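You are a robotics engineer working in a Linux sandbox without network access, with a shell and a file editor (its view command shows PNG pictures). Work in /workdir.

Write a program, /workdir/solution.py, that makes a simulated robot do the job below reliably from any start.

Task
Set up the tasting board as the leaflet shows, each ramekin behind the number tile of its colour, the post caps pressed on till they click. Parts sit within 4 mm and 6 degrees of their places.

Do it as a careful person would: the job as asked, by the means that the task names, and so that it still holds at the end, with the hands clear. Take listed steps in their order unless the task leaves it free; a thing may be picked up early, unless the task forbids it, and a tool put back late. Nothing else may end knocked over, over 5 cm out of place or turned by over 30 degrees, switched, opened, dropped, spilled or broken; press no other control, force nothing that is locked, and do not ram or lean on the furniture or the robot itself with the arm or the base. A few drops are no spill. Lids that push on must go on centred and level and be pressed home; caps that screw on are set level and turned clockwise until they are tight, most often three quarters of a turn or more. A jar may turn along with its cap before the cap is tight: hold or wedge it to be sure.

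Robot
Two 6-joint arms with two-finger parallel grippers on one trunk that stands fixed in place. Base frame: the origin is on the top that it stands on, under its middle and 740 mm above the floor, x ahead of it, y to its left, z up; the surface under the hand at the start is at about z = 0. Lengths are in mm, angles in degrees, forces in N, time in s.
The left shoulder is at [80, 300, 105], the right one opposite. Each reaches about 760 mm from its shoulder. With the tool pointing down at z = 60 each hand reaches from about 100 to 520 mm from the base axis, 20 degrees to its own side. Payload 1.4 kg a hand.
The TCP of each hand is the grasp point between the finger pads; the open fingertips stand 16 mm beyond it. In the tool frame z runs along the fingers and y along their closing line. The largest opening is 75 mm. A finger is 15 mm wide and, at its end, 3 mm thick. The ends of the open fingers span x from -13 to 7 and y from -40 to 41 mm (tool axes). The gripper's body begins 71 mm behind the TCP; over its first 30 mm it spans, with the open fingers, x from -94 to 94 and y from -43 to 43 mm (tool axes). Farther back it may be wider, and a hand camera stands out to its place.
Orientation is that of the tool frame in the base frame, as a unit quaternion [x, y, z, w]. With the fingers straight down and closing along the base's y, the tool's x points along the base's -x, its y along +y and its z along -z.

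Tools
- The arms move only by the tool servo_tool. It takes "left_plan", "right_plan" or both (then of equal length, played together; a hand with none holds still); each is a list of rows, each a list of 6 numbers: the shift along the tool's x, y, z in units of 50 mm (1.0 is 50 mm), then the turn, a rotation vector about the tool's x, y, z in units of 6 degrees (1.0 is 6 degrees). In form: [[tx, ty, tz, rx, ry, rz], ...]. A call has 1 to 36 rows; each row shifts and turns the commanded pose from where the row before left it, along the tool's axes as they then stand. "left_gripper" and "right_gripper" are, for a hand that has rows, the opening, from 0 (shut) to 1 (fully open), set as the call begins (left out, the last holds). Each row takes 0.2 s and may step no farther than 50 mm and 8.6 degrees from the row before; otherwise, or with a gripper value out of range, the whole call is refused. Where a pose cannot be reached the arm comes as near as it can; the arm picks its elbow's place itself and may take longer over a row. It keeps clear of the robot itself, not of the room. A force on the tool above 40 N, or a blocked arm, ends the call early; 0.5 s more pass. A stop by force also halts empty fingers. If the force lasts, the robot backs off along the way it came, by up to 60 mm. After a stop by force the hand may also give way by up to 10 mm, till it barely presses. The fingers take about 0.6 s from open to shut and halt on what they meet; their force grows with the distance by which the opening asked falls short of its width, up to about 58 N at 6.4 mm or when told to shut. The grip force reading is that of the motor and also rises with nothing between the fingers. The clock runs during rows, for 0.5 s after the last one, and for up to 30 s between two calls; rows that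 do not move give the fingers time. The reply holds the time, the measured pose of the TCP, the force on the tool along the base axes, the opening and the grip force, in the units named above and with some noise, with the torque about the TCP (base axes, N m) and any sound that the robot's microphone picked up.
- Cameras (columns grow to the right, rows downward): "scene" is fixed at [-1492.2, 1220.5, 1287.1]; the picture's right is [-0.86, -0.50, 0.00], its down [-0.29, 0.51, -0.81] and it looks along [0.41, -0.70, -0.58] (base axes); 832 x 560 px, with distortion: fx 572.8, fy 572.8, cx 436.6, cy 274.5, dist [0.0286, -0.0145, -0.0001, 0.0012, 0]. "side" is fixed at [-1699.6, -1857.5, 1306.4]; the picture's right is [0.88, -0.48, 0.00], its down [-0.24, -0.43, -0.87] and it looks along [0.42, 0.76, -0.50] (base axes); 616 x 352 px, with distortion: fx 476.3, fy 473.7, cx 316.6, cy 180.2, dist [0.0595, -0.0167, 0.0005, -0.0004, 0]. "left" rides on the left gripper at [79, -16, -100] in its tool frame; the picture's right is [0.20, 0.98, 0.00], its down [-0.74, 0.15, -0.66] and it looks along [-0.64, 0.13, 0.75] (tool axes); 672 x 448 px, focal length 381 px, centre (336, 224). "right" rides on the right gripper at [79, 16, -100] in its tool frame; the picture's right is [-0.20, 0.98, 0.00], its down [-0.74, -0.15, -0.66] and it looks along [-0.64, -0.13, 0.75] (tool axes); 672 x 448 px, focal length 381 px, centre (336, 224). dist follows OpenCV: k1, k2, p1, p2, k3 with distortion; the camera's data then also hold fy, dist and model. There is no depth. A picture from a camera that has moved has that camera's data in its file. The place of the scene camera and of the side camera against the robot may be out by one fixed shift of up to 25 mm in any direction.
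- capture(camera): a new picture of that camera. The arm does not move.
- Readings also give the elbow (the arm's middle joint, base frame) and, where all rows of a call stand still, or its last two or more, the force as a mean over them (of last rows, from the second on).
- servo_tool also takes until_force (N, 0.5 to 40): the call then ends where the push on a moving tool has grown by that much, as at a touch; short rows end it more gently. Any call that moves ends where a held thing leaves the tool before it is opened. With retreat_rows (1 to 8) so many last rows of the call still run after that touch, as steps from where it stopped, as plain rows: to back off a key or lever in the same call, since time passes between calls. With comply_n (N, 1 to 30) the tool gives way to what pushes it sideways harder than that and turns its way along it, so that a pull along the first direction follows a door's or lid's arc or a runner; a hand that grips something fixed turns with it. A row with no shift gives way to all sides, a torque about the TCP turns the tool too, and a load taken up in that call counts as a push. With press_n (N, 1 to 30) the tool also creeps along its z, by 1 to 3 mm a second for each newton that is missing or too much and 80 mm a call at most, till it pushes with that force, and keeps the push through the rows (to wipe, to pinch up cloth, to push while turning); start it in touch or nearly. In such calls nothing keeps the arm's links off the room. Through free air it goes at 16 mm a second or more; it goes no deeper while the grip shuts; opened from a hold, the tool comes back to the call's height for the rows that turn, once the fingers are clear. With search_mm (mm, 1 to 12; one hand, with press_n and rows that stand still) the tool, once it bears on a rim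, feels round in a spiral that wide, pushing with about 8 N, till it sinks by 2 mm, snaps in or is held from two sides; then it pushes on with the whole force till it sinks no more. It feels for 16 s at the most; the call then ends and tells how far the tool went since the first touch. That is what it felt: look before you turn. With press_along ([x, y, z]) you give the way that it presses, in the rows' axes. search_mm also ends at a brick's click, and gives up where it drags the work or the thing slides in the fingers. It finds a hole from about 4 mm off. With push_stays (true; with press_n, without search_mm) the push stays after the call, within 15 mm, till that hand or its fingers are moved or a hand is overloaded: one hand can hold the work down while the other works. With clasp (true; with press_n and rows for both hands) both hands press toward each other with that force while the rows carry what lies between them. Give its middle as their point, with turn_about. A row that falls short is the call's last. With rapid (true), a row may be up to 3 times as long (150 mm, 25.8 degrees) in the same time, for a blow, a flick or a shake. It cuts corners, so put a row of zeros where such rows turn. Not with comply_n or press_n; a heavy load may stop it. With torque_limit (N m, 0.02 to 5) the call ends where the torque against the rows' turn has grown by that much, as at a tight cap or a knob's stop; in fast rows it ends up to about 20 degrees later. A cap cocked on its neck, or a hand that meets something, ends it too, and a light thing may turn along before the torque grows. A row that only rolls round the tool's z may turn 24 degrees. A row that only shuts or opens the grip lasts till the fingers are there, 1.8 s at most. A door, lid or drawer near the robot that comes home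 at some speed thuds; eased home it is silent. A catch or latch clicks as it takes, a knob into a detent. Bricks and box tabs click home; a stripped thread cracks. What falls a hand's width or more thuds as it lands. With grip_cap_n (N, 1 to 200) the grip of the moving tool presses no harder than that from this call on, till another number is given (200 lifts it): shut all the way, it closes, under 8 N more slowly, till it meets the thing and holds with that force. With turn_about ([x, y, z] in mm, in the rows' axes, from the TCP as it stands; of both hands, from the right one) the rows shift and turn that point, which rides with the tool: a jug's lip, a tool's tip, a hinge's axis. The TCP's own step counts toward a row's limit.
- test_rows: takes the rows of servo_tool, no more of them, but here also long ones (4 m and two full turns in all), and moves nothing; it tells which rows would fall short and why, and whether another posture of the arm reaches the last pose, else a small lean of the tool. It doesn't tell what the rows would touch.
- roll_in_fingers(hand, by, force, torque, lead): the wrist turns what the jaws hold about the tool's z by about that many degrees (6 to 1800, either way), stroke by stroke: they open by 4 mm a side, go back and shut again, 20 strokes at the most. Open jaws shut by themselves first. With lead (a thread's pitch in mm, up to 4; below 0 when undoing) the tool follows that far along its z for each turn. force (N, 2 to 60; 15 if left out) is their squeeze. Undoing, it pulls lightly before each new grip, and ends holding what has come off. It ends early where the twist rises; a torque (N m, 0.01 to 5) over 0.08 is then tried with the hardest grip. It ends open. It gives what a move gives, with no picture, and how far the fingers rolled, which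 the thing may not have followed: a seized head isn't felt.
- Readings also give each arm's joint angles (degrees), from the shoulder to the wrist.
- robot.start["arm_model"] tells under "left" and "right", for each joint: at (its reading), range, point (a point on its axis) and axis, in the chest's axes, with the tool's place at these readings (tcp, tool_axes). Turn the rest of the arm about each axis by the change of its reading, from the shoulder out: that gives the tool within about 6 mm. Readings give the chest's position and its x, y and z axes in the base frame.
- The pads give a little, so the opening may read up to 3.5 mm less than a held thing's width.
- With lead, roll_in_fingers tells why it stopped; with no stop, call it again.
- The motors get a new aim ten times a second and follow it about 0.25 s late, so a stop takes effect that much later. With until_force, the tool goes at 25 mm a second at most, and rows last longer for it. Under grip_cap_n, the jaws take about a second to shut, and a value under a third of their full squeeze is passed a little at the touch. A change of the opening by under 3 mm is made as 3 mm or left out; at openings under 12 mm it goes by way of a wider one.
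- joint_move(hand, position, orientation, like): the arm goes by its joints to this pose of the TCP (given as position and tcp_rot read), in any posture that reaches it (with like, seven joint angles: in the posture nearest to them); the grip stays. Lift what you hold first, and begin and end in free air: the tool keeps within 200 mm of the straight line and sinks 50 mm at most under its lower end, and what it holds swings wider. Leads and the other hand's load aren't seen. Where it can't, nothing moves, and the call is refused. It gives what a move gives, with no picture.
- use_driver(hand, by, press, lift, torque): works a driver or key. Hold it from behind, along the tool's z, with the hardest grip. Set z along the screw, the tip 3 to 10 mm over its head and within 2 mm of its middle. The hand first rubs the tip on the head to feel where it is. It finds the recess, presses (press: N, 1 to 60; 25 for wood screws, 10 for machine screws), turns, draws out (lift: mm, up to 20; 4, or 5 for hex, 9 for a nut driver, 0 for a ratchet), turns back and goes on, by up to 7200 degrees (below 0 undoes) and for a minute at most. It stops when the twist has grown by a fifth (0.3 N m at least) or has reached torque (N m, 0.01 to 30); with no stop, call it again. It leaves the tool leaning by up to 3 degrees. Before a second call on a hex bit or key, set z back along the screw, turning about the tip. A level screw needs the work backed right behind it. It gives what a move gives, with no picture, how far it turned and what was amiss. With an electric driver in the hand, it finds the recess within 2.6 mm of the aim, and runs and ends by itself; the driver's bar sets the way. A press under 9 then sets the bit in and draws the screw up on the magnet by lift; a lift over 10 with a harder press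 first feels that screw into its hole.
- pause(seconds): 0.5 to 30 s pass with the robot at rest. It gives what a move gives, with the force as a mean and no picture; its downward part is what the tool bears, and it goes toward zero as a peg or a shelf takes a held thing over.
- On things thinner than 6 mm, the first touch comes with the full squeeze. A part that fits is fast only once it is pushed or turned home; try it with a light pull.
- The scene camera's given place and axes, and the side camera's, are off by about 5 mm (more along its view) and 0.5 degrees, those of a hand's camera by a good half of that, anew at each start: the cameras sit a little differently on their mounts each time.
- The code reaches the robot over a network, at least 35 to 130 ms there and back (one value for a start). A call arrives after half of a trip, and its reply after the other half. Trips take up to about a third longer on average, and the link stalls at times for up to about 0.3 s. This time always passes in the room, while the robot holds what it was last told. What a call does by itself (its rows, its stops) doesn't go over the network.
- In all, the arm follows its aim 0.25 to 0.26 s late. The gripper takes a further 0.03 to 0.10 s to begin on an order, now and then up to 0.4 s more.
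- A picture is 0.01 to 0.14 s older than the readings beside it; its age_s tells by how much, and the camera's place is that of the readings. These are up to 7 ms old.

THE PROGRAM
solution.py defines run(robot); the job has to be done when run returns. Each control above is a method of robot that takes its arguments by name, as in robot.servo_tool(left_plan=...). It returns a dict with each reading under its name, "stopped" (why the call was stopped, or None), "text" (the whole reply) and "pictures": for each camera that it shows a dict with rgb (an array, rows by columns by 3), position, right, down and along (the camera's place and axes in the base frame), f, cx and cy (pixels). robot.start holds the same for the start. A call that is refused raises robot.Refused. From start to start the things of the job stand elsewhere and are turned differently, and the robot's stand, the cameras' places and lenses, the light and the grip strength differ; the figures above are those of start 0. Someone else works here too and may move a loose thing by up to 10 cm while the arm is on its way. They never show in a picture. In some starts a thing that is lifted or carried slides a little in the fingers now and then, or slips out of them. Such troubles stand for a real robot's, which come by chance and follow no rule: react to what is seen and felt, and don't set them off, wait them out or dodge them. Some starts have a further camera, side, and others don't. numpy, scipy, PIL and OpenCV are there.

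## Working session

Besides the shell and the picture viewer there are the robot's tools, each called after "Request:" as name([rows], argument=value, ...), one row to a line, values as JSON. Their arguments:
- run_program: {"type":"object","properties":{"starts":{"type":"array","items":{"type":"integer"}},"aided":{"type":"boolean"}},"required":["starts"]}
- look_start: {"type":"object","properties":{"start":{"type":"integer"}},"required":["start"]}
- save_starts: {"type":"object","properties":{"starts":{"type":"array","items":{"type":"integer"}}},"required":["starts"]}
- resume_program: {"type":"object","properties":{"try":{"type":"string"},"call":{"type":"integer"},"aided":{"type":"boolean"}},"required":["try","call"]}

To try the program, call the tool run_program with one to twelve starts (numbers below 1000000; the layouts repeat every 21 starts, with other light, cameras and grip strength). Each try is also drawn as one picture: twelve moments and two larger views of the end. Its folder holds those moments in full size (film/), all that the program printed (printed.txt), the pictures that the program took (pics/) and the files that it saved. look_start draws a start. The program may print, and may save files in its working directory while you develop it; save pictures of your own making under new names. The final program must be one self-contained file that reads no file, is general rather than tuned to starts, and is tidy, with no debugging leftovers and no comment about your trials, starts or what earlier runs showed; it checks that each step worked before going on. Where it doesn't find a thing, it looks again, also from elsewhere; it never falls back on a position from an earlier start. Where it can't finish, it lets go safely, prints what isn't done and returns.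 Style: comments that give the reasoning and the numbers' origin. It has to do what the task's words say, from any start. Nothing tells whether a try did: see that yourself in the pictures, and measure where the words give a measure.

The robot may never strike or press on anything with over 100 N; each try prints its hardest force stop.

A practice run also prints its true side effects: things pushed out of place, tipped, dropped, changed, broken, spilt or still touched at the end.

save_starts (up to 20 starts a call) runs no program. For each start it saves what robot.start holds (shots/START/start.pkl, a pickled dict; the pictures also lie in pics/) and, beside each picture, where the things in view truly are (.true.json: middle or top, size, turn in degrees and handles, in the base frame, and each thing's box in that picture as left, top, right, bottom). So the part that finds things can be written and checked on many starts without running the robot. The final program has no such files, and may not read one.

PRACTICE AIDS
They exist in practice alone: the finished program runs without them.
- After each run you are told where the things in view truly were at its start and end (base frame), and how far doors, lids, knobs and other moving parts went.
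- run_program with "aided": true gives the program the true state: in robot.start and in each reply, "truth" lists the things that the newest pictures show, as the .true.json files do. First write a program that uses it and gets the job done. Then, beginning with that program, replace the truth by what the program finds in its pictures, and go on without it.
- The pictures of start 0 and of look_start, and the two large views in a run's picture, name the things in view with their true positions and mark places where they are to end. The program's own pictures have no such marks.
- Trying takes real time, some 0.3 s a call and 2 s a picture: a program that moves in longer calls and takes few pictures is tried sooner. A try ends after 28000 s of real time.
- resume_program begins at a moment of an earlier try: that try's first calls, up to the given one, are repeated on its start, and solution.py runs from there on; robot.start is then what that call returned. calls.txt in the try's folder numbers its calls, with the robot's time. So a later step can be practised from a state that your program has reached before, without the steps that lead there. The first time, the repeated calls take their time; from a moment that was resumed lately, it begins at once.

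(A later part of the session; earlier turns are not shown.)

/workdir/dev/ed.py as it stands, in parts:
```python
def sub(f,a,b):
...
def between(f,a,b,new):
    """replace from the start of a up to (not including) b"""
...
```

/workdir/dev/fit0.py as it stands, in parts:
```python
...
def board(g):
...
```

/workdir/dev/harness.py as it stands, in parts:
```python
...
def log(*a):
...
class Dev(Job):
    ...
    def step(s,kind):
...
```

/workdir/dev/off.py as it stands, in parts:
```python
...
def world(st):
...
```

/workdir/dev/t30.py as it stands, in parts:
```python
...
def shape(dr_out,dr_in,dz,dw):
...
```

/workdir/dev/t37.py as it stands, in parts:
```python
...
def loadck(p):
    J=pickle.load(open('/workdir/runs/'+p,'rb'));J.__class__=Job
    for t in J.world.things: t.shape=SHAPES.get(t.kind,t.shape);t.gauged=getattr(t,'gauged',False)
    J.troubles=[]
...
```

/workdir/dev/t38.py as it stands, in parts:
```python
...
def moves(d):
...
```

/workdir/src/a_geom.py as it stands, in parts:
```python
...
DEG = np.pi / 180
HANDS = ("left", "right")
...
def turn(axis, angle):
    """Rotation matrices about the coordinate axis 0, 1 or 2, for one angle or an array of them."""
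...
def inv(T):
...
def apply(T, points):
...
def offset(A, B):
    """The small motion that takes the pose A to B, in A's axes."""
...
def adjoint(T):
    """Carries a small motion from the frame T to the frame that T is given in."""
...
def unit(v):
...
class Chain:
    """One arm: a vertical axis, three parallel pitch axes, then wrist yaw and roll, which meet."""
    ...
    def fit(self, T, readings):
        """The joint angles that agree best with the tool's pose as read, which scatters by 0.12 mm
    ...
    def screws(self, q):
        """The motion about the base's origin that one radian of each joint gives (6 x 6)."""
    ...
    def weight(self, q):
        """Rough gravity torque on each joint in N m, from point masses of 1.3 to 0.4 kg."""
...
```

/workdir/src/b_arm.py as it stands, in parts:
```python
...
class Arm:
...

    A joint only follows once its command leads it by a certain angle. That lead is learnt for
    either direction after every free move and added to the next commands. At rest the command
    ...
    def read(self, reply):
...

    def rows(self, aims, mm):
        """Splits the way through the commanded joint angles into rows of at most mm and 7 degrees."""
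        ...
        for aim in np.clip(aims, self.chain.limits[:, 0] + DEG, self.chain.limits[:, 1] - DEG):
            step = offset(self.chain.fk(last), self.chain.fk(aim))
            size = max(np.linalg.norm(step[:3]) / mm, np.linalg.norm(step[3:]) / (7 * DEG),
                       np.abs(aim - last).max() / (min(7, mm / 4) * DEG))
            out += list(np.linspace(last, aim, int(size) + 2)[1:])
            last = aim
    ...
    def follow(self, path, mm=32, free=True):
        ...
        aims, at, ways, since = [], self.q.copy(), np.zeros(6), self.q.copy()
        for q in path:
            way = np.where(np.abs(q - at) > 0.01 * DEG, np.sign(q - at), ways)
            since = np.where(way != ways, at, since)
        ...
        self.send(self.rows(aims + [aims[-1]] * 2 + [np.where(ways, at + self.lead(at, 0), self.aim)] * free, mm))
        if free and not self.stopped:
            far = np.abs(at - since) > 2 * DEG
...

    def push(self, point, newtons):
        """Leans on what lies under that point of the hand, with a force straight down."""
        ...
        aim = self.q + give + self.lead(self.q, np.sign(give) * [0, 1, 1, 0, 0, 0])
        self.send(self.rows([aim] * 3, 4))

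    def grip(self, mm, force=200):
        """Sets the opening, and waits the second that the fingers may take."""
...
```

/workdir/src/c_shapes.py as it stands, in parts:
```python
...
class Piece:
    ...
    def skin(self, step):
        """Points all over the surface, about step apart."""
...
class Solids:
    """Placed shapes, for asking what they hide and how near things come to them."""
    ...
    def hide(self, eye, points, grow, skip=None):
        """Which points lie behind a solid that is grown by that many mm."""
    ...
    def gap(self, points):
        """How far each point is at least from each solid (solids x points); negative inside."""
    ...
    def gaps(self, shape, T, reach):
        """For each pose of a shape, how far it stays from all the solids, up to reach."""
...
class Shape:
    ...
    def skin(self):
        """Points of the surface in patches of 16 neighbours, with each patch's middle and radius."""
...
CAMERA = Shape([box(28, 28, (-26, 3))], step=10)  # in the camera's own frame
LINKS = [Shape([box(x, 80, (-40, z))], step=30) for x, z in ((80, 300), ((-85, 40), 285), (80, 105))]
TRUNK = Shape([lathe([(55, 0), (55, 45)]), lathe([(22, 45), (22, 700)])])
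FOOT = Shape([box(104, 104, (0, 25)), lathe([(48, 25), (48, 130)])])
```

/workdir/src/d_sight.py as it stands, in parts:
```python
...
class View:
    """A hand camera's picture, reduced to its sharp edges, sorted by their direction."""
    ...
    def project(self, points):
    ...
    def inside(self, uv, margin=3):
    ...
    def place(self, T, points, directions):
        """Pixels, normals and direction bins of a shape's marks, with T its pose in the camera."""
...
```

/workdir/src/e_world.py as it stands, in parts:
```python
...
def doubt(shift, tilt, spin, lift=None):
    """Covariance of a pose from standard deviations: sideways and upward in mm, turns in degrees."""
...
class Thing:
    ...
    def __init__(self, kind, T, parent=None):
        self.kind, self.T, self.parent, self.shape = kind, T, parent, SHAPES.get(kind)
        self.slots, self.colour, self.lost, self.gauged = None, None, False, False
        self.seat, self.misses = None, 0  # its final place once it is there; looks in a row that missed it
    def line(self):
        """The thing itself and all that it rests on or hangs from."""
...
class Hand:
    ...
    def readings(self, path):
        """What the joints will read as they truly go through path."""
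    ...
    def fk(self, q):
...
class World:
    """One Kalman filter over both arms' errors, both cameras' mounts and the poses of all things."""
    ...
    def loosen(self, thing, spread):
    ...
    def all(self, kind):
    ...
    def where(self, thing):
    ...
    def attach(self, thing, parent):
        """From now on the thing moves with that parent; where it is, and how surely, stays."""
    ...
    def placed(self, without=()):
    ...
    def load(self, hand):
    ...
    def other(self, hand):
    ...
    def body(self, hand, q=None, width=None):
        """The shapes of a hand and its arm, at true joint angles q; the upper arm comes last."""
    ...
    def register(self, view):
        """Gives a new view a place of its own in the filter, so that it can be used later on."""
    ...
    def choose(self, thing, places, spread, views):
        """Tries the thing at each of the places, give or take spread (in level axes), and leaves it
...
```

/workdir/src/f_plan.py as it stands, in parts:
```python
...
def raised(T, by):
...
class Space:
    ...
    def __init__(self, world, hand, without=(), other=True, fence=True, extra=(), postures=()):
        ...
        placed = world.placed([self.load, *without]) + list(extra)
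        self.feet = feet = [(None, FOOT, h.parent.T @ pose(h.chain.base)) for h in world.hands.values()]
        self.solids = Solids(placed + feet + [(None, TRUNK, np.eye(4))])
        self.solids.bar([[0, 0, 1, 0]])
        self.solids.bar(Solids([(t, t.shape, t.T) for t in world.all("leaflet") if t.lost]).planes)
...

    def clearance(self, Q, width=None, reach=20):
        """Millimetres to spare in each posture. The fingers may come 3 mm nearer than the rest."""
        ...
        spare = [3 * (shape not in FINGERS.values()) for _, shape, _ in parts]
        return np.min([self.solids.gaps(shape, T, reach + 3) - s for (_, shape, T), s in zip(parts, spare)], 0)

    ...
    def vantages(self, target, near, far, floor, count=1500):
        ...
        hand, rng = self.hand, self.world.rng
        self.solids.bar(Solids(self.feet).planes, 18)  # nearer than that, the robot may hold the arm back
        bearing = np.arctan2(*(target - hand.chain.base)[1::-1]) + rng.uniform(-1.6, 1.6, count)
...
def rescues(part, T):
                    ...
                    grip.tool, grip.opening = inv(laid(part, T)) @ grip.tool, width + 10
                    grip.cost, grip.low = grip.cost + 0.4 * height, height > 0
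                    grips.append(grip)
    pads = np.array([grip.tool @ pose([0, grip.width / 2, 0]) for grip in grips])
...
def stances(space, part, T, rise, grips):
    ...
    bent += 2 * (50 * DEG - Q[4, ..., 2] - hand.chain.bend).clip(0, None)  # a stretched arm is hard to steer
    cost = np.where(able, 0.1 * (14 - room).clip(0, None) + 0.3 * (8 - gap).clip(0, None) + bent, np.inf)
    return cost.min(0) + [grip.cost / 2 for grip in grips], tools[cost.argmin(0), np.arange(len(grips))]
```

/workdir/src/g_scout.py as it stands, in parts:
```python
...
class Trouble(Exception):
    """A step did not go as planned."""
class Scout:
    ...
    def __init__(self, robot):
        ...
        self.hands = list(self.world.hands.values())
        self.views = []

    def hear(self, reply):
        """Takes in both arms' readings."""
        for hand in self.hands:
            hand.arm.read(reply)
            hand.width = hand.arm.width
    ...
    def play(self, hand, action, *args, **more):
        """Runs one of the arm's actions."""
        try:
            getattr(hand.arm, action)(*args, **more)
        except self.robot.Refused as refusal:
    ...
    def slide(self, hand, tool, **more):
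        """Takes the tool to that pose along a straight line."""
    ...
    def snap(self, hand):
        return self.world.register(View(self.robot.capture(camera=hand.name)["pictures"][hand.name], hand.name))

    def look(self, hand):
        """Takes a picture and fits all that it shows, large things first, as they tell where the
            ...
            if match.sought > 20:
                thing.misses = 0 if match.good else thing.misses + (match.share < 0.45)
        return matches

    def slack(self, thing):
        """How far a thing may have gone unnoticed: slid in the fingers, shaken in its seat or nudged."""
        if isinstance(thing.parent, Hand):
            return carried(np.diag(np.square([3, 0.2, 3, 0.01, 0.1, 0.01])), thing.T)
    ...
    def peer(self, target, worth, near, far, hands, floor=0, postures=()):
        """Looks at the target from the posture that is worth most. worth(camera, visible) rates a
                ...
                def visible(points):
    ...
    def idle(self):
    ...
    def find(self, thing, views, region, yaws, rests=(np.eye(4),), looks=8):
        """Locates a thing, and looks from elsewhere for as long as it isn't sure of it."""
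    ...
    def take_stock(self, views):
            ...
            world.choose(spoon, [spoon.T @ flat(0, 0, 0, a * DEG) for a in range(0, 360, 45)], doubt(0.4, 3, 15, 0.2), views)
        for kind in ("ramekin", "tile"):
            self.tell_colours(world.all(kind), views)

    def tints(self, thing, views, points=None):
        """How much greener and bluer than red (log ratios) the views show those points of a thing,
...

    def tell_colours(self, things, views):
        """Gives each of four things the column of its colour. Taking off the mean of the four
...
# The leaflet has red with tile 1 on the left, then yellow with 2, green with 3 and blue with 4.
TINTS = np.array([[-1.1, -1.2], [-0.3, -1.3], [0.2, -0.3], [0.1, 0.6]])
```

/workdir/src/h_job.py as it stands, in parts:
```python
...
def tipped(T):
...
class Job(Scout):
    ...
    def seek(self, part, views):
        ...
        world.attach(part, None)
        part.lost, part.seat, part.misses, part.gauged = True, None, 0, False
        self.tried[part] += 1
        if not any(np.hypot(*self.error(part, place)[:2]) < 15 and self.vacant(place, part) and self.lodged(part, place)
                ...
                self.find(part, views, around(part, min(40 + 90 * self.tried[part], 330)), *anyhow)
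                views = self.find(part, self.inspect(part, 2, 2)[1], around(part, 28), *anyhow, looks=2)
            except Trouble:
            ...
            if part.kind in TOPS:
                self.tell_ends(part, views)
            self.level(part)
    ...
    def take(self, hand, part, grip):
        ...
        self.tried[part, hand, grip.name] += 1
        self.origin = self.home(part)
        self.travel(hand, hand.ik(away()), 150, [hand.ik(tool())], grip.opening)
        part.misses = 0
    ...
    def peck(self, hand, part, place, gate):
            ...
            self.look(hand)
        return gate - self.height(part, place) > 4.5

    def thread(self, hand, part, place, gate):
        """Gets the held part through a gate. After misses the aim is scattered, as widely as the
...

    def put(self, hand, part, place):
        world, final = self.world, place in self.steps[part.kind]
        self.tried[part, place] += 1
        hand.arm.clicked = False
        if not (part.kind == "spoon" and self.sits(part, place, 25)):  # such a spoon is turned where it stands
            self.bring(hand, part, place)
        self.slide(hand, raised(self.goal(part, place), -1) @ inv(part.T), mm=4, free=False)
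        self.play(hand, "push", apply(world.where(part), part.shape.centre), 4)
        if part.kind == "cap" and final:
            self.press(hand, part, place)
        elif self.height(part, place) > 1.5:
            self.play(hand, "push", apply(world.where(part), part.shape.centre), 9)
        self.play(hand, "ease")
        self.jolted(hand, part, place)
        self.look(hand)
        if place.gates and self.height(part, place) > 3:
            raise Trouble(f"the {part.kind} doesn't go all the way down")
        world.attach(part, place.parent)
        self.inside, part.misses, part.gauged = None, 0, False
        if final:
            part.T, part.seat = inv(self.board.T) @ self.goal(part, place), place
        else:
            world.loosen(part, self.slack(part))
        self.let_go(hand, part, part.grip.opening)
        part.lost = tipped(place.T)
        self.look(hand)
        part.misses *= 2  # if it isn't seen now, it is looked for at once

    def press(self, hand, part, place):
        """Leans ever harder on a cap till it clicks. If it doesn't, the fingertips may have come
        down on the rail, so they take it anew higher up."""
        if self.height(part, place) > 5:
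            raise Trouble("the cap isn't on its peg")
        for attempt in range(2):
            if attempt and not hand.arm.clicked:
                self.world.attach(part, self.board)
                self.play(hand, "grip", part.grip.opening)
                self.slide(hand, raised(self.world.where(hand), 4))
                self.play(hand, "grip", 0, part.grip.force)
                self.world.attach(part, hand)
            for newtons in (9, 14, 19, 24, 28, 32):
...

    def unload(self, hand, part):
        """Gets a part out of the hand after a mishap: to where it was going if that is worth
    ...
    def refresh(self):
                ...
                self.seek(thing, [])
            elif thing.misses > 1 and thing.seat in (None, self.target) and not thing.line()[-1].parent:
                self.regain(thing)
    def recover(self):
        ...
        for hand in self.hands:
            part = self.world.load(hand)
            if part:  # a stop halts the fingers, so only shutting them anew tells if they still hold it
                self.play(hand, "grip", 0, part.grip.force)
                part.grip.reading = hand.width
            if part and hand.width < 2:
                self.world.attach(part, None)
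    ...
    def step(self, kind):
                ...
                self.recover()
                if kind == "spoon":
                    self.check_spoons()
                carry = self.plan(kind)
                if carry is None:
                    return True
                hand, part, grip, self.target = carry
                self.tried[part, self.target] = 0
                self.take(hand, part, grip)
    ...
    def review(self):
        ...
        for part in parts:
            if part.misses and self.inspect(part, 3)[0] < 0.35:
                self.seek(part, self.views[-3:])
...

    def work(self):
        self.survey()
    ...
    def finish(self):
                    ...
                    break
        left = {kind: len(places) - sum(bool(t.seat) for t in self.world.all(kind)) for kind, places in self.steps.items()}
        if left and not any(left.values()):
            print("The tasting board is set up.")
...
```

View /workdir/view/a.png

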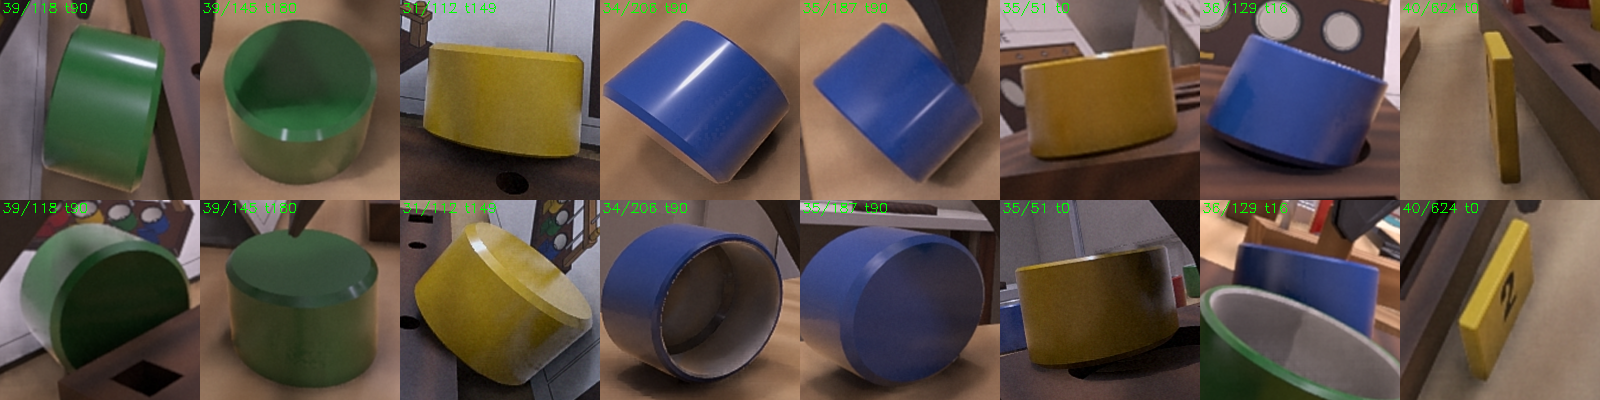

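```bash
cd /workdir; sed -n 1,130p src/c_shapes.py | grep -n "def \|class \|self\.[a-z]* *[,=]" | cut -c1-170; cat > dev/t66.py <<'E'
import pickle,sys,numpy as np,re,glob,types
sys.path[:0]=['/workdir/dev','/workdir/src']
from h_job import *
np.set_printoptions(precision=0,suppress=True,linewidth=200)
out=pickle.load(open('/workdir/data/rec023.pkl','rb'))
for s,i in(('21',780),('33',182),('38',754),('38',756)):
    st=pickle.load(open('/workdir/runs/023_start%s/rec.pkl'%s,'rb'))[2]
    for p in st['pictures'].values(): p['rgb']=cv2.imdecode(p['rgb'],1)
    W=World({h:Arm(types.SimpleNamespace(start=st),h,None) for h in HANDS},st);r=out[s][i][2]
    for H in W.hands.values(): H.arm.read(r);H.width=H.arm.width;H.q=H.arm.q
    for H in W.hands.values():
        O=W.other(H);pts=np.vstack([apply(T,sh.surface) for _,sh,T in W.body(O,O.q)]);B=W.body(H,H.q);o=''
        for nm,j in(('palm',4),('wrist',6),('fore',7)):
            X=apply(inv(B[j][2]),pts);g=B[j][1].solid.gap(X).min(0);o+=' %s %.0f %s'%(nm,g.min(),X[g.argmin()])
        print(s,i,H.name,H.q/DEG,o)
print(H.chain.tip,H.chain.lengths)
E
python3 dev/t66.py; ls runs/023_start21 runs/023_start21/film | head -40
```

```text
8:def along(a, b, step):
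14:def ring(radius, n):
19:def oblong(x, y):
23:class Piece:
26:    def __init__(self, corners, smooth=False):
27:        self.corners, self.smooth = np.array(corners, float), smooth
28:        self.centre = (self.corners.min(0) + self.corners.max(0)) / 2
29:        self.radius = np.linalg.norm(self.corners - self.centre, axis=1).max()
30:        self.edges = []  # start, end and the normals of the two faces that meet there
41:        self.planes = np.column_stack([normals, -(self.corners @ normals.T).max(0)])
43:    def skin(self, step):
54:        return points if self.smooth else np.vstack([self.corners, points])
57:def box(x, y, z):
63:def lathe(profile):
68:def rim(loop, at, wall=0, frame=np.eye(4)):
76:class Solids:
79:    def __init__(self, placed):
87:        self.centres, self.radii = np.reshape(centres, (-1, 3)), np.array(radii)
88:        self.planes = np.reshape(planes, (-1, 14, 4))
90:    def bar(self, solids, grow=0):
93:            self.planes = np.vstack([self.planes, [np.resize(planes, (14, 4)) - [0, 0, 0, grow]]])
95:    def hide(self, eye, points, grow, skip=None):
115:    def gap(self, points):
119:    def gaps(self, shape, T, reach):
21 780 left [-40.   1. 113.  61.  87. -29.]  palm 36 [-130.  -76. -127.] wrist 61 [-101.  -44.   95.] fore 88 [-154. -112.  373.]
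21 780 right [ 38.  33.  59.  71.  63. -88.]  palm 46 [-140.   60.  -32.] wrist 87 [ 35. 127. 188.] fore 110 [138. 150. 212.]
33 182 left [-48.  44.  44.  34. 110.  22.]  palm 51 [-23. -96. -22.] wrist 86 [  56. -126.  181.] fore 109 [ 136. -149.  327.]
33 182 right [ 10. -11. 135.  18. 116.  25.]  palm 39 [-104.   84. -136.] wrist 30 [-70.  70. 135.] fore 72 [-92.  74. 357.]
38 754 left [-39.  16. 108.  32.  42. -70.]  palm 66 [ -68.  -98. -217.] wrist 58 [-98. -40.  73.] fore 66 [-144. -106.  351.]
38 754 right [ 30.  39.  45.  79.  58. -90.]  palm 48 [-142.   65.  -36.] wrist 91 [ 73. 131. 186.] fore 101 [ 55. 141. 214.]
38 756 left [-39.  16. 108.  32.  42. -70.]  palm 66 [ -68.  -98. -217.] wrist 58 [-98. -39.  73.] fore 67 [-144. -106.  352.]
38 756 right [ 30.  39.  45.  79.  58. -90.]  palm 48 [-142.   65.  -36.] wrist 91 [ 73. 131. 186.] fore 102 [ 55. 142. 214.]
[ 44.  -0. 166.] [264. 252.  74.]
runs/023_start21:
calls.txt
ck
film
film.png
log.txt
moves.pkl
ov
pics
printed.txt
rec.pkl
solution.py
src

runs/023_start21/film:
00_0s.png
01_50s.png
02_103s.png
03_178s.png
04_252s.png
05_391s.png
06_550s.png
07_798s.png
08_934s.png
09_1153s.png
10_1353s.png
11_1617s.png
```

```bash
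cd /workdir; cat dev/ed.py; cat > /tmp/e1.py <<'E'
import sys;sys.path.insert(0,'/workdir/dev')
from ed import *
f='src/b_arm.py'
between(f,'    A joint only follows once','    def rows(self, aims, mm):','''    A joint only follows once its command leads it by a certain angle. After every free move a small
    Kalman filter learns that lead for either direction, and how far the robot's command has crept
    from the aim that is kept here. At rest the command goes back to the middle between the two
    leads, so that the joint neither moves nor pushes."""

    STIFFNESS = np.array([80, 80, 80, 10, 10, 10.0])  # N m per radian, from force against sag
    # How much the middle of the two leads and half their distance vary from place to place, and the
    # latter from arm to arm; from the scatter of the joints' readings after free moves.
    STRAY = np.outer([0.1, 0.07, 0.08], [1, 1.8, 2.3, 2.1, 1.3, 1.3]) * DEG

    def __init__(self, robot, hand, hear):
        self.robot, self.hand, self.hear = robot, hand, hear
        self.chain = Chain(robot.start, hand)
        self.learnt, self.P = np.zeros((3, 6)), np.diag(np.append(self.STRAY, np.zeros(6)) ** 2)
        self.read(robot.start)
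        self.aim, self.stopped, self.tense = self.q.copy(), None, False

    def read(self, reply):
        R = Rotation.from_quat(reply[self.hand + "_tcp_rot"]).as_matrix()
        self.q = self.chain.fit(pose(reply[self.hand + "_position"], R), reply[self.hand + "_joint angles"])
        self.width = reply[self.hand + "_gripper_width"]
        if reply.get("stopped"):  # a stop puts both arms' commands on their tools
            self.aim = self.q.copy()
            self.creep(3)

    def creep(self, mm):
        """Allows that the command has got so much farther from the aim, and a degree for each 12 mm."""
        A = adjoint(self.chain.fk(self.q)) * np.repeat([mm, mm * DEG / 12], 3)
        self.P[18:, 18:] += A @ A.T

    def forget(self, step):
        """What was learnt of one place counts the less, the farther the joints go from it."""
        keep = np.append(np.exp(-step / np.radians([[5], [20]]) - step.max() / (50 * DEG)), np.ones(12))
        self.learnt *= keep[:18].reshape(3, 6)
        self.P = self.P * np.outer(keep, keep) + np.diag(np.append(self.STRAY, np.zeros(6)) ** 2 * (1 - keep ** 2))

    def learn(self, ways, short):
        """Takes in by how much the joints that went those ways have fallen short."""
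        to_joints, moved = np.linalg.inv(self.chain.screws(self.q)), ways != 0
        H = np.hstack([np.eye(6), np.diag(ways), np.diag(ways), to_joints])[moved]
        gain = self.P @ H.T @ np.linalg.inv(H @ self.P @ H.T + np.diag(self.STRAY[1, moved] ** 2))
        change = gain @ short[moved]
        self.P -= gain @ H @ self.P
        self.learnt += change[:18].reshape(3, 6)
        self.aim = self.aim - to_joints @ change[18:]

    def lead(self, q, way):
        """How far the command must lead each joint to move it down (-1) or up (+1), or to hold
        it (0). The shoulder's friction grows with its load."""
        friction = np.array([0.44, 0.34 + 0.15 * abs(self.chain.weight(q)[1]), 1.05, 1.3, 1.0, 0.95]) * DEG
        return self.learnt[0] + way * (friction + self.learnt[1:].sum(0))

    def send(self, aims, **more):
        """Plays commanded joint angles, one row each."""
        for batch in np.array_split(aims, 1 + (len(aims) - 1) // 36):
            T = self.chain.fk(np.vstack([self.aim, batch]))
            rows = offset(T[:-1], T[1:]) / np.repeat([50, 6 * DEG], 3)
            reply = self.robot.servo_tool(**{self.hand + "_plan": rows.tolist()}, **more)
            self.aim, self.stopped = batch[-1], reply["stopped"]
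            self.hear(reply)
            self.creep(0.25)
            if not self.stopped and "out of reach" in reply["text"]:  # a row that falls short shifts all later ones
                self.aim, self.stopped = self.q + self.lead(self.q, 0), "out of reach"
                self.creep(8)
            if self.stopped:
                break

''')
between(f,'        if free and not self.stopped:','    def push(self','''        self.tense = not free
        if free and not self.stopped:
            self.learn(ways, at - self.q)

    def ease(self, down=0.0):
        """Takes the push out of the joints, but for that share of the friction in shoulder and elbow."""
        if self.tense:
            self.tense = False
            self.send(self.rows([self.q + self.lead(self.q, np.array([0, down, down, 0, 0, 0]))], 10))

''')
sub(f,'''        for q in path:
            way =''','''        self.forget(np.abs(path[-1] - self.q))
        for q in path:
            way =''')
sub(f,'''        self.send(self.rows([aim] * 3, 4))''','''        self.tense = True
        self.send(self.rows([aim] * 3, 4))''')

f='src/c_shapes.py'
sub(f,'((-85, 40), 285), (80, 105))','((-85, 40), 285), ((-82, 40), 112))')

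f='src/f_plan.py'
sub(f,'height > 0\n','bool(height)\n')
sub(f,'''        self.feet = feet = [(None, FOOT, h.parent.T @ pose(h.chain.base)) for h in world.hands.values()]
        self.solids = Solids(placed + feet + [(None, TRUNK, np.eye(4))])
''','''        feet = [(None, FOOT, h.parent.T @ pose(h.chain.base)) for h in world.hands.values()]
        self.robot, self.solids = (Solids(more + feet + [(None, TRUNK, np.eye(4))]) for more in ([], placed))
''')
sub(f,'def clearance(self, Q, width=None, reach=20):','def clearance(self, Q, width=None, reach=20, solids=None):')
sub(f,'np.min([self.solids.gaps(shape','np.min([(solids or self.solids).gaps(shape')
sub(f,'Solids(self.feet).planes, 18)','self.robot.planes, 18)')
sub(f,'''    cost = np.where(able, 0.1''','''    bent[able] += 0.3 * (22 - space.clearance(Q[0][able], openings[able], 22, space.robot)).clip(0, None)  # it may be held back
    cost = np.where(able, 0.1''')

f='src/g_scout.py'
sub(f,'''        self.views = []

    def hear(self, reply):
        """Takes in both arms' readings."""
        for hand in self.hands:
''','''        self.views, self.clicked = [], False

    def hear(self, reply):
        """Takes in a reply's sounds, and both arms' readings if it has any."""
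        self.clicked |= any(sound in reply["text"].partition("heard:")[2] for sound in ("click", "snap"))
        for hand in self.hands * ("left_position" in reply):
''')
sub(f,'''        """Runs one of the arm's actions."""
''','''        """Runs one of the arm's actions."""
        hand.arm.stopped = None
''')
sub(f,'''        return self.world.register(View(self.robot.capture(camera=hand.name)["pictures"][hand.name], hand.name))
''','''        reply = self.robot.capture(camera=hand.name)
        self.hear(reply)
        return self.world.register(View(reply["pictures"][hand.name], hand.name))
''')
E
python3 /tmp/e1.py; python3 - <<'E'
import pickle
L=pickle.load(open('/workdir/data/rec023.pkl','rb'))['35']
print([r for n,k,r in L if n=='capture'][3]); print([ (k,r) for n,k,r in L if isinstance(r,str)])
E
awk '$1>=722 && $1<=727' runs/023_start35/log.txt | cut -c1-160
```

```text
def sub(f,a,b):
    f='/workdir/'+f;s=open(f).read(); assert s.count(a)==1,(f,s.count(a),a); open(f,'w').write(s.replace(a,b))
def between(f,a,b,new):
    """replace from the start of a up to (not including) b"""
    f='/workdir/'+f;s=open(f).read(); assert s.count(a)==1,(f,s.count(a),a); i=s.index(a); j=s.index(b,i+1) if b else len(s); open(f,'w').write(s[:i]+new+s[j:])
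{'stopped': None, 'text': 'taken', 'taken': ''}
[({'right_plan': [[0.07050108134533616, -0.03885614579623635, 0.10591748696962781, 0.0026901479907385285, 0.1797040041906994, -0.13461918796316197], [-0.2975923747559432, 0.0021653824351253095, -0.15384592203561737, -0.0031999953593857215, 0.024963933049836507, -0.01611964771052259], [-0.2855403602368983, -0.013135432837468243, -0.17152897615252413, -0.003259984032994496, 0.02497921219238831, -0.01602881864038181], [0.0, 0.0, 0.0, 0.0, 0.0, 0.0], [0.15827699261861197, -0.022453219812881998, 0.07665357199412597, -0.5948604878494316, 0.640682852302509, -1.1518104315145372], [0.1491535659200838, -0.01487211549333324, 0.06594232890533362, -0.6661578501692175, 0.5797179299611632, -1.1043246265223092], [0.14014949074335503, -0.005629774592031254, 0.05488006967896979, -0.7319685435277666, 0.5055300021190543, -1.0562743919640518], [0.13048386269847356, 0.005216976661729405, 0.04371659614319185, -0.789615245735916, 0.4186004500158562, -1.0082431546658945], [0.11940383672974576, 0.017382592258383057, 0.03265600379990929, -0.8364811698813888, 0.31997910543944197, -0.9608066231565179], [0.10624344305013665, 0.03036912240698598, 0.021852596951691793, -0.8701326544785652, 0.2112672371930494, -0.9145251614554704], [0.09047623127373526, 0.04349671156901195, 0.011409356289625236, -0.8884355787278623, 0.09457409123772043, -0.8699365241912473], [0.07175838364287358, 0.05594619268444944, 0.0013789028668688274, -0.8896599477816529, -0.027550923217424503, -0.8275490596035984], [0.04995958545533142, 0.06681089405831471, -0.008233200740748963, -0.8725676405067927, -0.15220711871788345, -0.7878354773516294], [0.02517978552109298, 0.07515417115308082, -0.01746306627812558, -0.8364792049668284, -0.276248199320664, -0.7512272669172072], [-0.0022490362094583815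, 0.0800688183849627, -0.026381350150614366, -0.78131667311985, -0.39639966155734907, -0.7181098399864766], [-0.03177592722649394, 0.08073444125168067, -0.03508478391282921, -0.7076205851654802, -0.5093823771753684, -0.6888184567529008], [-0.06265765044226924, 0.07646908803129122, -0.04368682041685105, -0.6165406989655428, -0.6120366035058391, -0.6636349818658834], [-0.0939968798283951, 0.06677193710095708, -0.052307880037452036, -0.5098011424351357, -0.701440757508901, -0.6427855010119139], [-0.12478904032195999, 0.05135456800273005, -0.06106568747645213, -0.3896419800212603, -0.7750196625632852, -0.6264388141235873], [0.0, 0.0, 0.0, 0.0, 0.0, 0.0], [0.33676551336005434, -0.02632026455179016, 0.25377564820480075, -0.24704074408815616, 0.06550382326470033, 0.33462186605330735], [0.33676551336005317, -0.026320264551791296, 0.25377564820480075, -0.2470407440881561, 0.06550382326470004, 0.3346218660533077], [0.0, 0.0, 0.0, 0.0, 0.0, 0.0], [0.0, 0.0, 0.0, 0.0, 0.0, 0.0], [-0.18777220558658642, -0.005437158244697002, -0.06161259482016419, 0.20226568590910224, 0.11584887089932536, -0.26686592968669065]]}, 'row 5 steps farther than a row can; nothing moved')]
722   LOOK r spoon:102/108 spoon:99/106 rail:72/73 spoon:69/77 E[-0.47 -0.49 -0.21 | 0.14 0.04 0.30] sig[1.58 0.41 0.1 ]
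722     truth in board [-38.2   50.61  81.  ] yaw 0.0 est [-38.42  51.35  81.44]
722   let_go right spoon 39
723     r ease  F [1 1 0] E[0.00 -0.00 -0.00 | 0.00 -0.00 0.00]
724     r grip (39,) -> 39.1 F [1 2 0] E[0.00 -0.00 -0.00 | 0.00 -0.00 0.00]
725     r follow n4 dq[ 1.58 -5.19 -1.67  7.43  1.3   1.06] err[-0.01 -0.49  0.18 -0.75  0.18 -0.03] F [ 0 -1 -1] E[0.00 -0.00 -0.00 | 0.00 -0.00 0.00]
726   LOOK r spoon:77/84 spoon:56/63 spoon:44/47 rail:14/14 E[-0.04 -0.01 -0.02 | 0.61 -0.26 0.22] sig[0.2  0.19 0.05]
726     truth in board [-38.2   50.61  81.  ] yaw 0.0 est [-38.34  51.29  81.63]
726 gauge spoon
726   r follow n5 dq[-17.42  27.36 -46.91  62.15 -82.35 -96.15] err[ 17.42 -27.36  46.91 -62.15  82.35  96.15] F [ 0 -1 -1] 
726   TROUBLE the right arm stopped: row 5 steps farther than a row can; nothing moved
726 MISHAP the right arm stopped: row 5 steps farther than a row can; nothing moved
726 gauge spoon
727   r follow n1 dq[ -22.12    8.05  -14.16   50.59  -81.83 -113.28] err[-0.15 -0.14 -0.68  0.48 -0.15  0.15] F [0 0 0] 
```

```bash
cd /workdir; cat > /tmp/e2.py <<'E'
import sys;sys.path.insert(0,'/workdir/dev')
from ed import *
f='src/b_arm.py'
sub(f,'''            step = offset(self.chain.fk(last), self.chain.fk(aim))
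            size = max(np.linalg.norm(step[:3]) / mm, np.linalg.norm(step[3:]) / (7 * DEG),
                       np.abs(aim - last).max() / (min(7, mm / 4) * DEG))
''','''            T = self.chain.fk(np.linspace(last, aim, 7))
            shift, swing = 6 * np.linalg.norm(offset(T[:-1], T[1:]).reshape(6, 2, 3), axis=2).max(0)
            size = max(shift / mm, swing / (7 * DEG), np.abs(aim - last).max() / (min(7, mm / 4) * DEG))
''')
f='src/g_scout.py'
sub(f,'''        reply = self.robot.capture(camera=hand.name)
        self.hear(reply)
        return self.world.register(View(reply["pictures"][hand.name], hand.name))
''','''        return self.world.register(View(self.robot.capture(camera=hand.name)["pictures"][hand.name], hand.name))
''')
sub(f,"a reply's sounds, and both arms' readings if it has any.","a reply's sounds and both arms' readings.")
sub(f,' * ("left_position" in reply)','')
between(f,'    def tints(self, thing','    def tell_colours','''    def pixels(self, thing, views, points):
        """The logarithms of red, green and blue wherever the views show those points of a thing."""
        world, pixels = self.world, np.zeros((0, 3))
        for view in views:
            back = inv(world.where(view.eye))
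            T = back @ world.where(thing)
            X = apply(T, points[~thing.shape.solid.hide(inv(T)[:3, 3], points, -0.5)])
            X = X[view.inside(view.project(X)) & (X[:, 2] > 30)]
            others = Solids([(owner, shape, back @ U) for owner, shape, U in world.placed([thing])] + view.hands)
            u, v = view.project(X[~others.hide(np.zeros(3), X, 2)]).round().astype(int).T
            pixels = np.vstack([pixels, np.log(view.rgb[v, u] + 8.0)])
        return pixels

    def tints(self, thing, views, points=None):
        """How much greener and bluer than red (log ratios) those points are, by default its sides."""
        if points is None:
            points = thing.shape.pieces[-1].skin(3)
            points = points[(points[:, 2] > 12) & (points[:, 2] < 30)]
        pixels = self.pixels(thing, views, points)
        return pixels[:, 1:] - pixels[:, :1]

    def topness(self, part, views, points):
        """How much those points of a part look like its top, from about -1 to 1. On a tile, the digit
        makes them differ from each other. In a ramekin they are far paler than its glaze."""
        pixels = self.pixels(part, views, points)
        if len(pixels) < 8:
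            return None
        if part.kind == "tile":
            return 5 * pixels.std(0).max()
        glaze = GLAZES[part.colour]
        return 1 - 3 * np.median((self.tints(part, views, points) - self.white) @ glaze) / (glaze @ glaze)

    def tell_ends(self, part):
        """A fallen tile or ramekin has much the same outline either way up, so its colours have to
        tell. They must be seen squarely, as the glaze mirrors the table at a slant."""
        world, tile, views = self.world, part.kind == "tile", []
        flip = pose([0, 0, 2 * part.shape.centre[2]], turn(1, np.pi))
        T, ends = world.where(part), [TOPS[part.kind], apply(flip, TOPS[part.kind])]
        middle = apply(T, part.shape.centre)

        def square(camera):
            return abs(unit(camera[:3, 3] - middle) @ T[:3, 2 - tile])

        def worth(camera, visible):
            shown = [visible(apply(T, end)).mean() for end in ends]
            clear = (min(shown) if tile else max(shown)) * self.fresh(camera, middle, views)
            return clear * min(0.8, square(camera)) ** 2 / max(200, np.linalg.norm(camera[:3, 3] - middle))

        for enough in (0.5, 0.35, 0):
            if self.peer(middle, worth, 140, 330, self.idle()) is not None:
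                views.append(self.views[-1])
            top, foot = (self.topness(part, [v for v in views if square(world.where(v.eye)) > enough], end) for end in ends)
            lead = 0 if tile and None in (top, foot) else (top or 0) - (foot or 0)
            if abs(lead) > enough:
                break
        if lead < 0:
            part.seat = None
            world.attach(part, None)
            world.choose(part, [part.T @ flip], doubt(1, 2, 2), views)

''')
sub(f,'''        for kind in ("ramekin", "tile"):
            self.tell_colours(world.all(kind), views)
''','''        for kind in ("ramekin", "tile"):
            self.tell_colours(world.all(kind), views)
        self.white = np.median(np.vstack([self.tints(t, views, TOPS["ramekin"]) for t in world.all("ramekin")]), 0)
''')
sub(f,'''[0.2, -0.3], [0.1, 0.6]])''','''[0.2, -0.3], [0.1, 0.6]])
# The same colours against white where they are seen squarely.
GLAZES = np.array([[-1.4, -1.5], [-0.2, -1.5], [0.6, 0.05], [0.3, 0.9]])''')

f='src/h_job.py'
sub(f,'''                thing.misses = 0
                return
        self.seek(thing, self.views[-1:])
''','''                thing.misses = 0
                return
        elif self.inspect(thing, 1)[0] > 0.8:
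            return
        self.seek(thing, self.views[-1:])
''')
sub(f,'''                views = self.find(part, self.inspect(part, 2, 2)[1]''','''                self.find(part, self.inspect(part, 2, 2)[1]''')
sub(f,'self.tell_ends(part, views)','self.tell_ends(part)')
sub(f,'''        return gate - self.height(part, place) > 4.5

''','''        return self.clicked or gate - self.height(part, place) > 4.5

''')
between(f,'    def put(self, hand, part, place):','    def unload(self','''    def put(self, hand, part, place):
        world = self.world
        self.tried[part, place] += 1
        if not (part.kind == "spoon" and self.sits(part, place, 25)):  # such a spoon is turned where it stands
            self.bring(hand, part, place)
        if self.height(part, place) > 3 or part.kind != "cap":
            self.slide(hand, raised(self.goal(part, place), -1) @ inv(part.T), mm=4, free=False)
        self.play(hand, "push", apply(world.where(part), part.shape.centre), 4)
        if place in self.steps["cap"]:
            self.press(hand, part, place)
        elif self.height(part, place) > 1.5:
            self.play(hand, "push", apply(world.where(part), part.shape.centre), 9)
        self.play(hand, "ease", 0.5)
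        self.jolted(hand, part, place)
        self.look(hand)
        if place.gates and self.height(part, place) > 3 and not self.clicked:
            raise Trouble(f"the {part.kind} doesn't go all the way down")
        self.leave(hand, part, place)

    def leave(self, hand, part, place):
        """Lets go of a part that has got to a place, and sees whether it stays there."""
        self.world.attach(part, place.parent)
        self.inside, part.misses, part.gauged = None, 0, False
        if place in self.steps[part.kind]:
            part.T, part.seat = inv(self.board.T) @ self.goal(part, place), place
        else:
            self.world.loosen(part, self.slack(part))
        self.let_go(hand, part, part.grip.opening)
        part.lost = tipped(place.T)
        self.look(hand)
        part.misses *= 2  # if it isn't seen now, it is looked for at once

    def press(self, hand, part, place):
        """Leans ever harder on a cap till it clicks. If it doesn't, the fingertips may have come
        down on the rail, so they take it anew higher up."""
        for attempt in range(2):
            if attempt and not self.clicked:
                self.play(hand, "ease")
                self.world.attach(part, self.board)
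                self.play(hand, "grip", part.grip.opening)
                self.slide(hand, raised(self.world.where(hand), 4))
                self.play(hand, "grip", 0, part.grip.force)
                self.world.attach(part, hand)
            for newtons in (9, 14, 19, 24, 28, 32):
                if not self.clicked and self.height(part, place) < 5:
                    self.play(hand, "push", self.world.where(part)[:3, 3], newtons)
        if not self.clicked:
            raise Trouble("the cap doesn't click")

    def locked(self, thing):
        """Once a cap has clicked, it holds the rail and the posts, and none of them may be lifted."""
        return thing.seat and thing.kind in ("post", "rail", "cap") and any(cap.seat for cap in self.world.all("cap"))

''')
sub(f,'''        self.origin = self.home(part)
''','''        self.origin, self.clicked = self.home(part), False
''')
sub(f,'''thing.seat in (None, self.target) and not thing.line()[-1].parent:''','''thing.seat in (None, self.target) and not (thing.line()[-1].parent or self.locked(thing)):''')
sub(f,'''            part = self.world.load(hand)
            if part:  # a stop''','''            part = self.world.load(hand)
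            if part and part.kind == "cap" and self.clicked:
                self.leave(hand, part, self.target)
                continue
            if part:  # a stop''')
E
python3 /tmp/e2.py; grep -n "clicked" src/*.py dev/fake.py | cut -c1-150; cat dev/fake.py | cut -c1-200; cat dev/par.sh dev/smoke.py
```

```text
src/g_scout.py:23:        self.views, self.clicked = [], False
src/g_scout.py:27:        self.clicked |= any(sound in reply["text"].partition("heard:")[2] for sound in ("click", "snap"))
src/h_job.py:282:        self.origin, self.clicked = self.home(part), False
src/h_job.py:422:        return self.clicked or gate - self.height(part, place) > 4.5
src/h_job.py:494:        if place.gates and self.height(part, place) > 3 and not self.clicked:
src/h_job.py:515:            if attempt and not self.clicked:
src/h_job.py:523:                if not self.clicked and self.height(part, place) < 5:
src/h_job.py:525:        if not self.clicked:
src/h_job.py:529:        """Once a cap has clicked, it holds the rail and the posts, and none of them may be lifted."""
src/h_job.py:582:            if part and part.kind == "cap" and self.clicked:
dev/fake.py:12:        hand.arm.clicked=True
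"""kinematic dry run of the whole job: no pictures, perfect arm"""
from t26 import *
import harness
from harness import name
class M: good=True;share=1;sought=100;found=100
class Fake(Job):
    def play(s,hand,action,*a,**k):
        s.calls+=1
        if action=='follow':
            hand.arm.q=np.array(a[0][-1]);s.world.moved(hand,hand.arm.q)
        if action=='grip': hand.width=a[0] if a[0] else s.w
        hand.arm.clicked=True
    def slide(s,hand,tool,**k):
        if k.get('free')==False and not s.world.load(hand): tool=raised(tool,2.5)
        super().slide(hand,tool,**k)
    def seek(s,part,views):
        T=part.T;c=apply(T,part.shape.centre);part.lost=False
        part.T=flat(*c[:2]) if T[2,2]>.8 else flat(*c[:2],LYING[part.kind][0],np.arctan2(T[1,2],T[0,2]))@laid(part,T)
    def look(s,hand): s.looks+=1;return {t:M for t in s.world.things if t.shape}
    def take(s,hand,part,grip):
        s.w=grip.width;s.out+=' %s%s%d'%(hand.name[0].upper(),part.kind[:2],np.arccos(min(1,-grip.tool[2,2]))/DEG);return super().take(hand,part,grip)
    def watch(s,*a):
        s.val=0;r=super().watch(*a);s.out+='(%s)'%('--' if r is None else '%.1f'%s.val);return r
    def peer(s,target,worth,*a,**k):
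        def w(c,v):
            x=worth(c,v);s.val=max(getattr(s,'val',0),x);return x
        return super().peer(target,w,*a,**k)
    def gauge(s,spoon):
        s.world.choose=lambda *a:(100,100);super().gauge(spoon)
    @contextmanager
    def guarded(s):
        n=len(s.troubles)
        with Job.guarded(s): yield
        if len(s.troubles)>n: s.out+=' !!'+s.troubles[-1]
if __name__=='__main__':
  for n in map(int,sys.argv[1:]):
    t0=time.time();J=loadjob(n);J.__class__=Fake;J.out=str(n);J.calls=J.looks=0
    try:
        for kind in J.steps:
            if not J.step(kind): J.out+=' FAILED'
        J.out+=' rev%s'%J.review();J.finish()
    except Exception as e: J.out+=' EXC '+repr(e);import traceback;traceback.print_exc() if not isinstance(e,RuntimeError) else 0
    print(J.out,'calls',J.calls,J.looks,'%.0fs'%(time.time()-t0),flush=True)
#!/bin/bash
export OMP_NUM_THREADS=1
(python3 $1 0 2 4 6 8 10 12 14 16 18 20 > /tmp/a.txt 2>&1 & python3 $1 1 3 5 7 9 11 13 15 17 19 > /tmp/b.txt 2>&1; wait); cat /tmp/a.txt /tmp/b.txt
import sys; sys.path[:0]=['/workdir/dev','/workdir/src']
import harness
def run(robot): harness.main(robot,tmax=170)
```

```bash
cd /workdir; cat > /tmp/e3.py <<'E'
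import sys;sys.path.insert(0,'/workdir/dev')
from ed import *
f='src/h_job.py'
sub(f,'''        if not self.clicked:
            raise Trouble("the cap doesn't click")
''','')
sub(f,'''        if place.gates and self.height(part, place) > 3 and not self.clicked:
            raise Trouble(f"the {part.kind} doesn't go all the way down")
''','''        if place.gates and self.height(part, place) > 3:
            if not self.clicked:
                raise Trouble(f"the {part.kind} doesn't go all the way down")
            self.play(hand, "push", world.where(part)[:3, 3], 9)  # the rail and the post have come up with the cap
            self.play(hand, "ease", 1)
        if place in self.steps["cap"] and not self.clicked:
            print("A cap is down and has been pressed hard, but no click was heard.")
''')
sub(f,'''        part.lost, part.seat, part.misses, part.gauged = True, None, 0, False
''','''        part.lost, part.fallen, part.seat, part.misses, part.gauged = True, True, None, 0, False
''')
sub(f,'''                if kind == "spoon":
                    self.check_spoons()
''','''                if kind == "spoon":
                    self.check_spoons()
                for part in self.world.all(kind):
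                    if part.seat and part.fallen and kind in TOPS:
                        part.fallen = False
                        self.tell_ends(part)
''')
between(f,'''            if part.misses and self.inspect(part, 3)''','    def work(self)','''            if part.misses and self.inspect(part, 3)[0] < 0.35 and not self.locked(part):
                self.seek(part, self.views[-3:])
            if part.seat and not self.sits(part, part.seat):
                self.inspect(part)
                part.seat = part.seat if self.sits(part, part.seat) or self.locked(part) else None
        return all(part.seat for part in parts)

''')
sub(f,'''        left = {kind: len(places) - sum(bool(t.seat) for t in self.world.all(kind)) for kind, places in self.steps.items()}
''','''        done = Counter(t.kind for t in self.world.things if t.seat and self.sits(t, t.seat))
        left = {kind: len(places) - done[kind] for kind, places in self.steps.items()}
''')
sub('src/e_world.py','self.slots, self.colour, self.lost, self.gauged = None, None, False, False','self.slots, self.colour, self.lost, self.fallen, self.gauged = None, None, False, False, False')
sub('dev/fake.py','hand.arm.clicked=True',"s.clicked=action=='push' and getattr(s.world.load(hand),'kind',0)=='cap' or s.clicked")
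sub('dev/t37.py',"t.gauged=getattr(t,'gauged',False)","t.gauged=getattr(t,'gauged',False);t.fallen=False")
E
python3 /tmp/e3.py; cat dev/t26.py | head -24 | cut -c1-200
```

```text
from off import *
from h_job import *
def loadjob(s):
    J=Job.__new__(Job);J.world,J.views,J.board=pickle.load(open(f'/workdir/data/w{s}.pkl','rb'));J.hands=list(J.world.hands.values());J.steps=J.places()
    J.tried=Counter();J.troubles=[];J.origin=J.target=J.inside=None
    for t in J.world.things: t.seat=None;t.misses=0;t.gauged=False;t.shape=SHAPES.get(t.kind)
    for t in J.world.all('spoon'):
        if J.world.where(t)[0,1]<0: t.T=t.T@flat(0,0,0,np.pi)
    J.world.turf=[apply(T,s.corners) for t,s,T in J.world.placed() if not t.parent]
    for kind in('ramekin','tile'): J.tell_colours(J.world.all(kind),J.views)
    return J
if __name__=='__main__':
  for s in map(int,sys.argv[1:]):
    t0=time.time();J=loadjob(s);W=J.world;out=str(s)
    for kind in J.steps:
        out+=' |'+kind[:3]
        for _ in range(10):
            try: c=J.plan(kind)
            except Trouble as e: out+=' FAIL';break
            if not c: break
            hand,part,grip,place=c
            out+=' %s%d%s'%(hand.name[0],round(np.sign(-grip.tool[2,0])*np.arccos(min(1,-grip.tool[2,2]))/DEG),'*'*(place not in J.steps[kind]))
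            if kind=='spoon' and place in J.steps[kind]: out+='%s>%d'%('f' if grip.width<10 else '',J.steps[kind].index(place))
            if kind=='rail': out+='x%d'%grip.tool[0,3]
```

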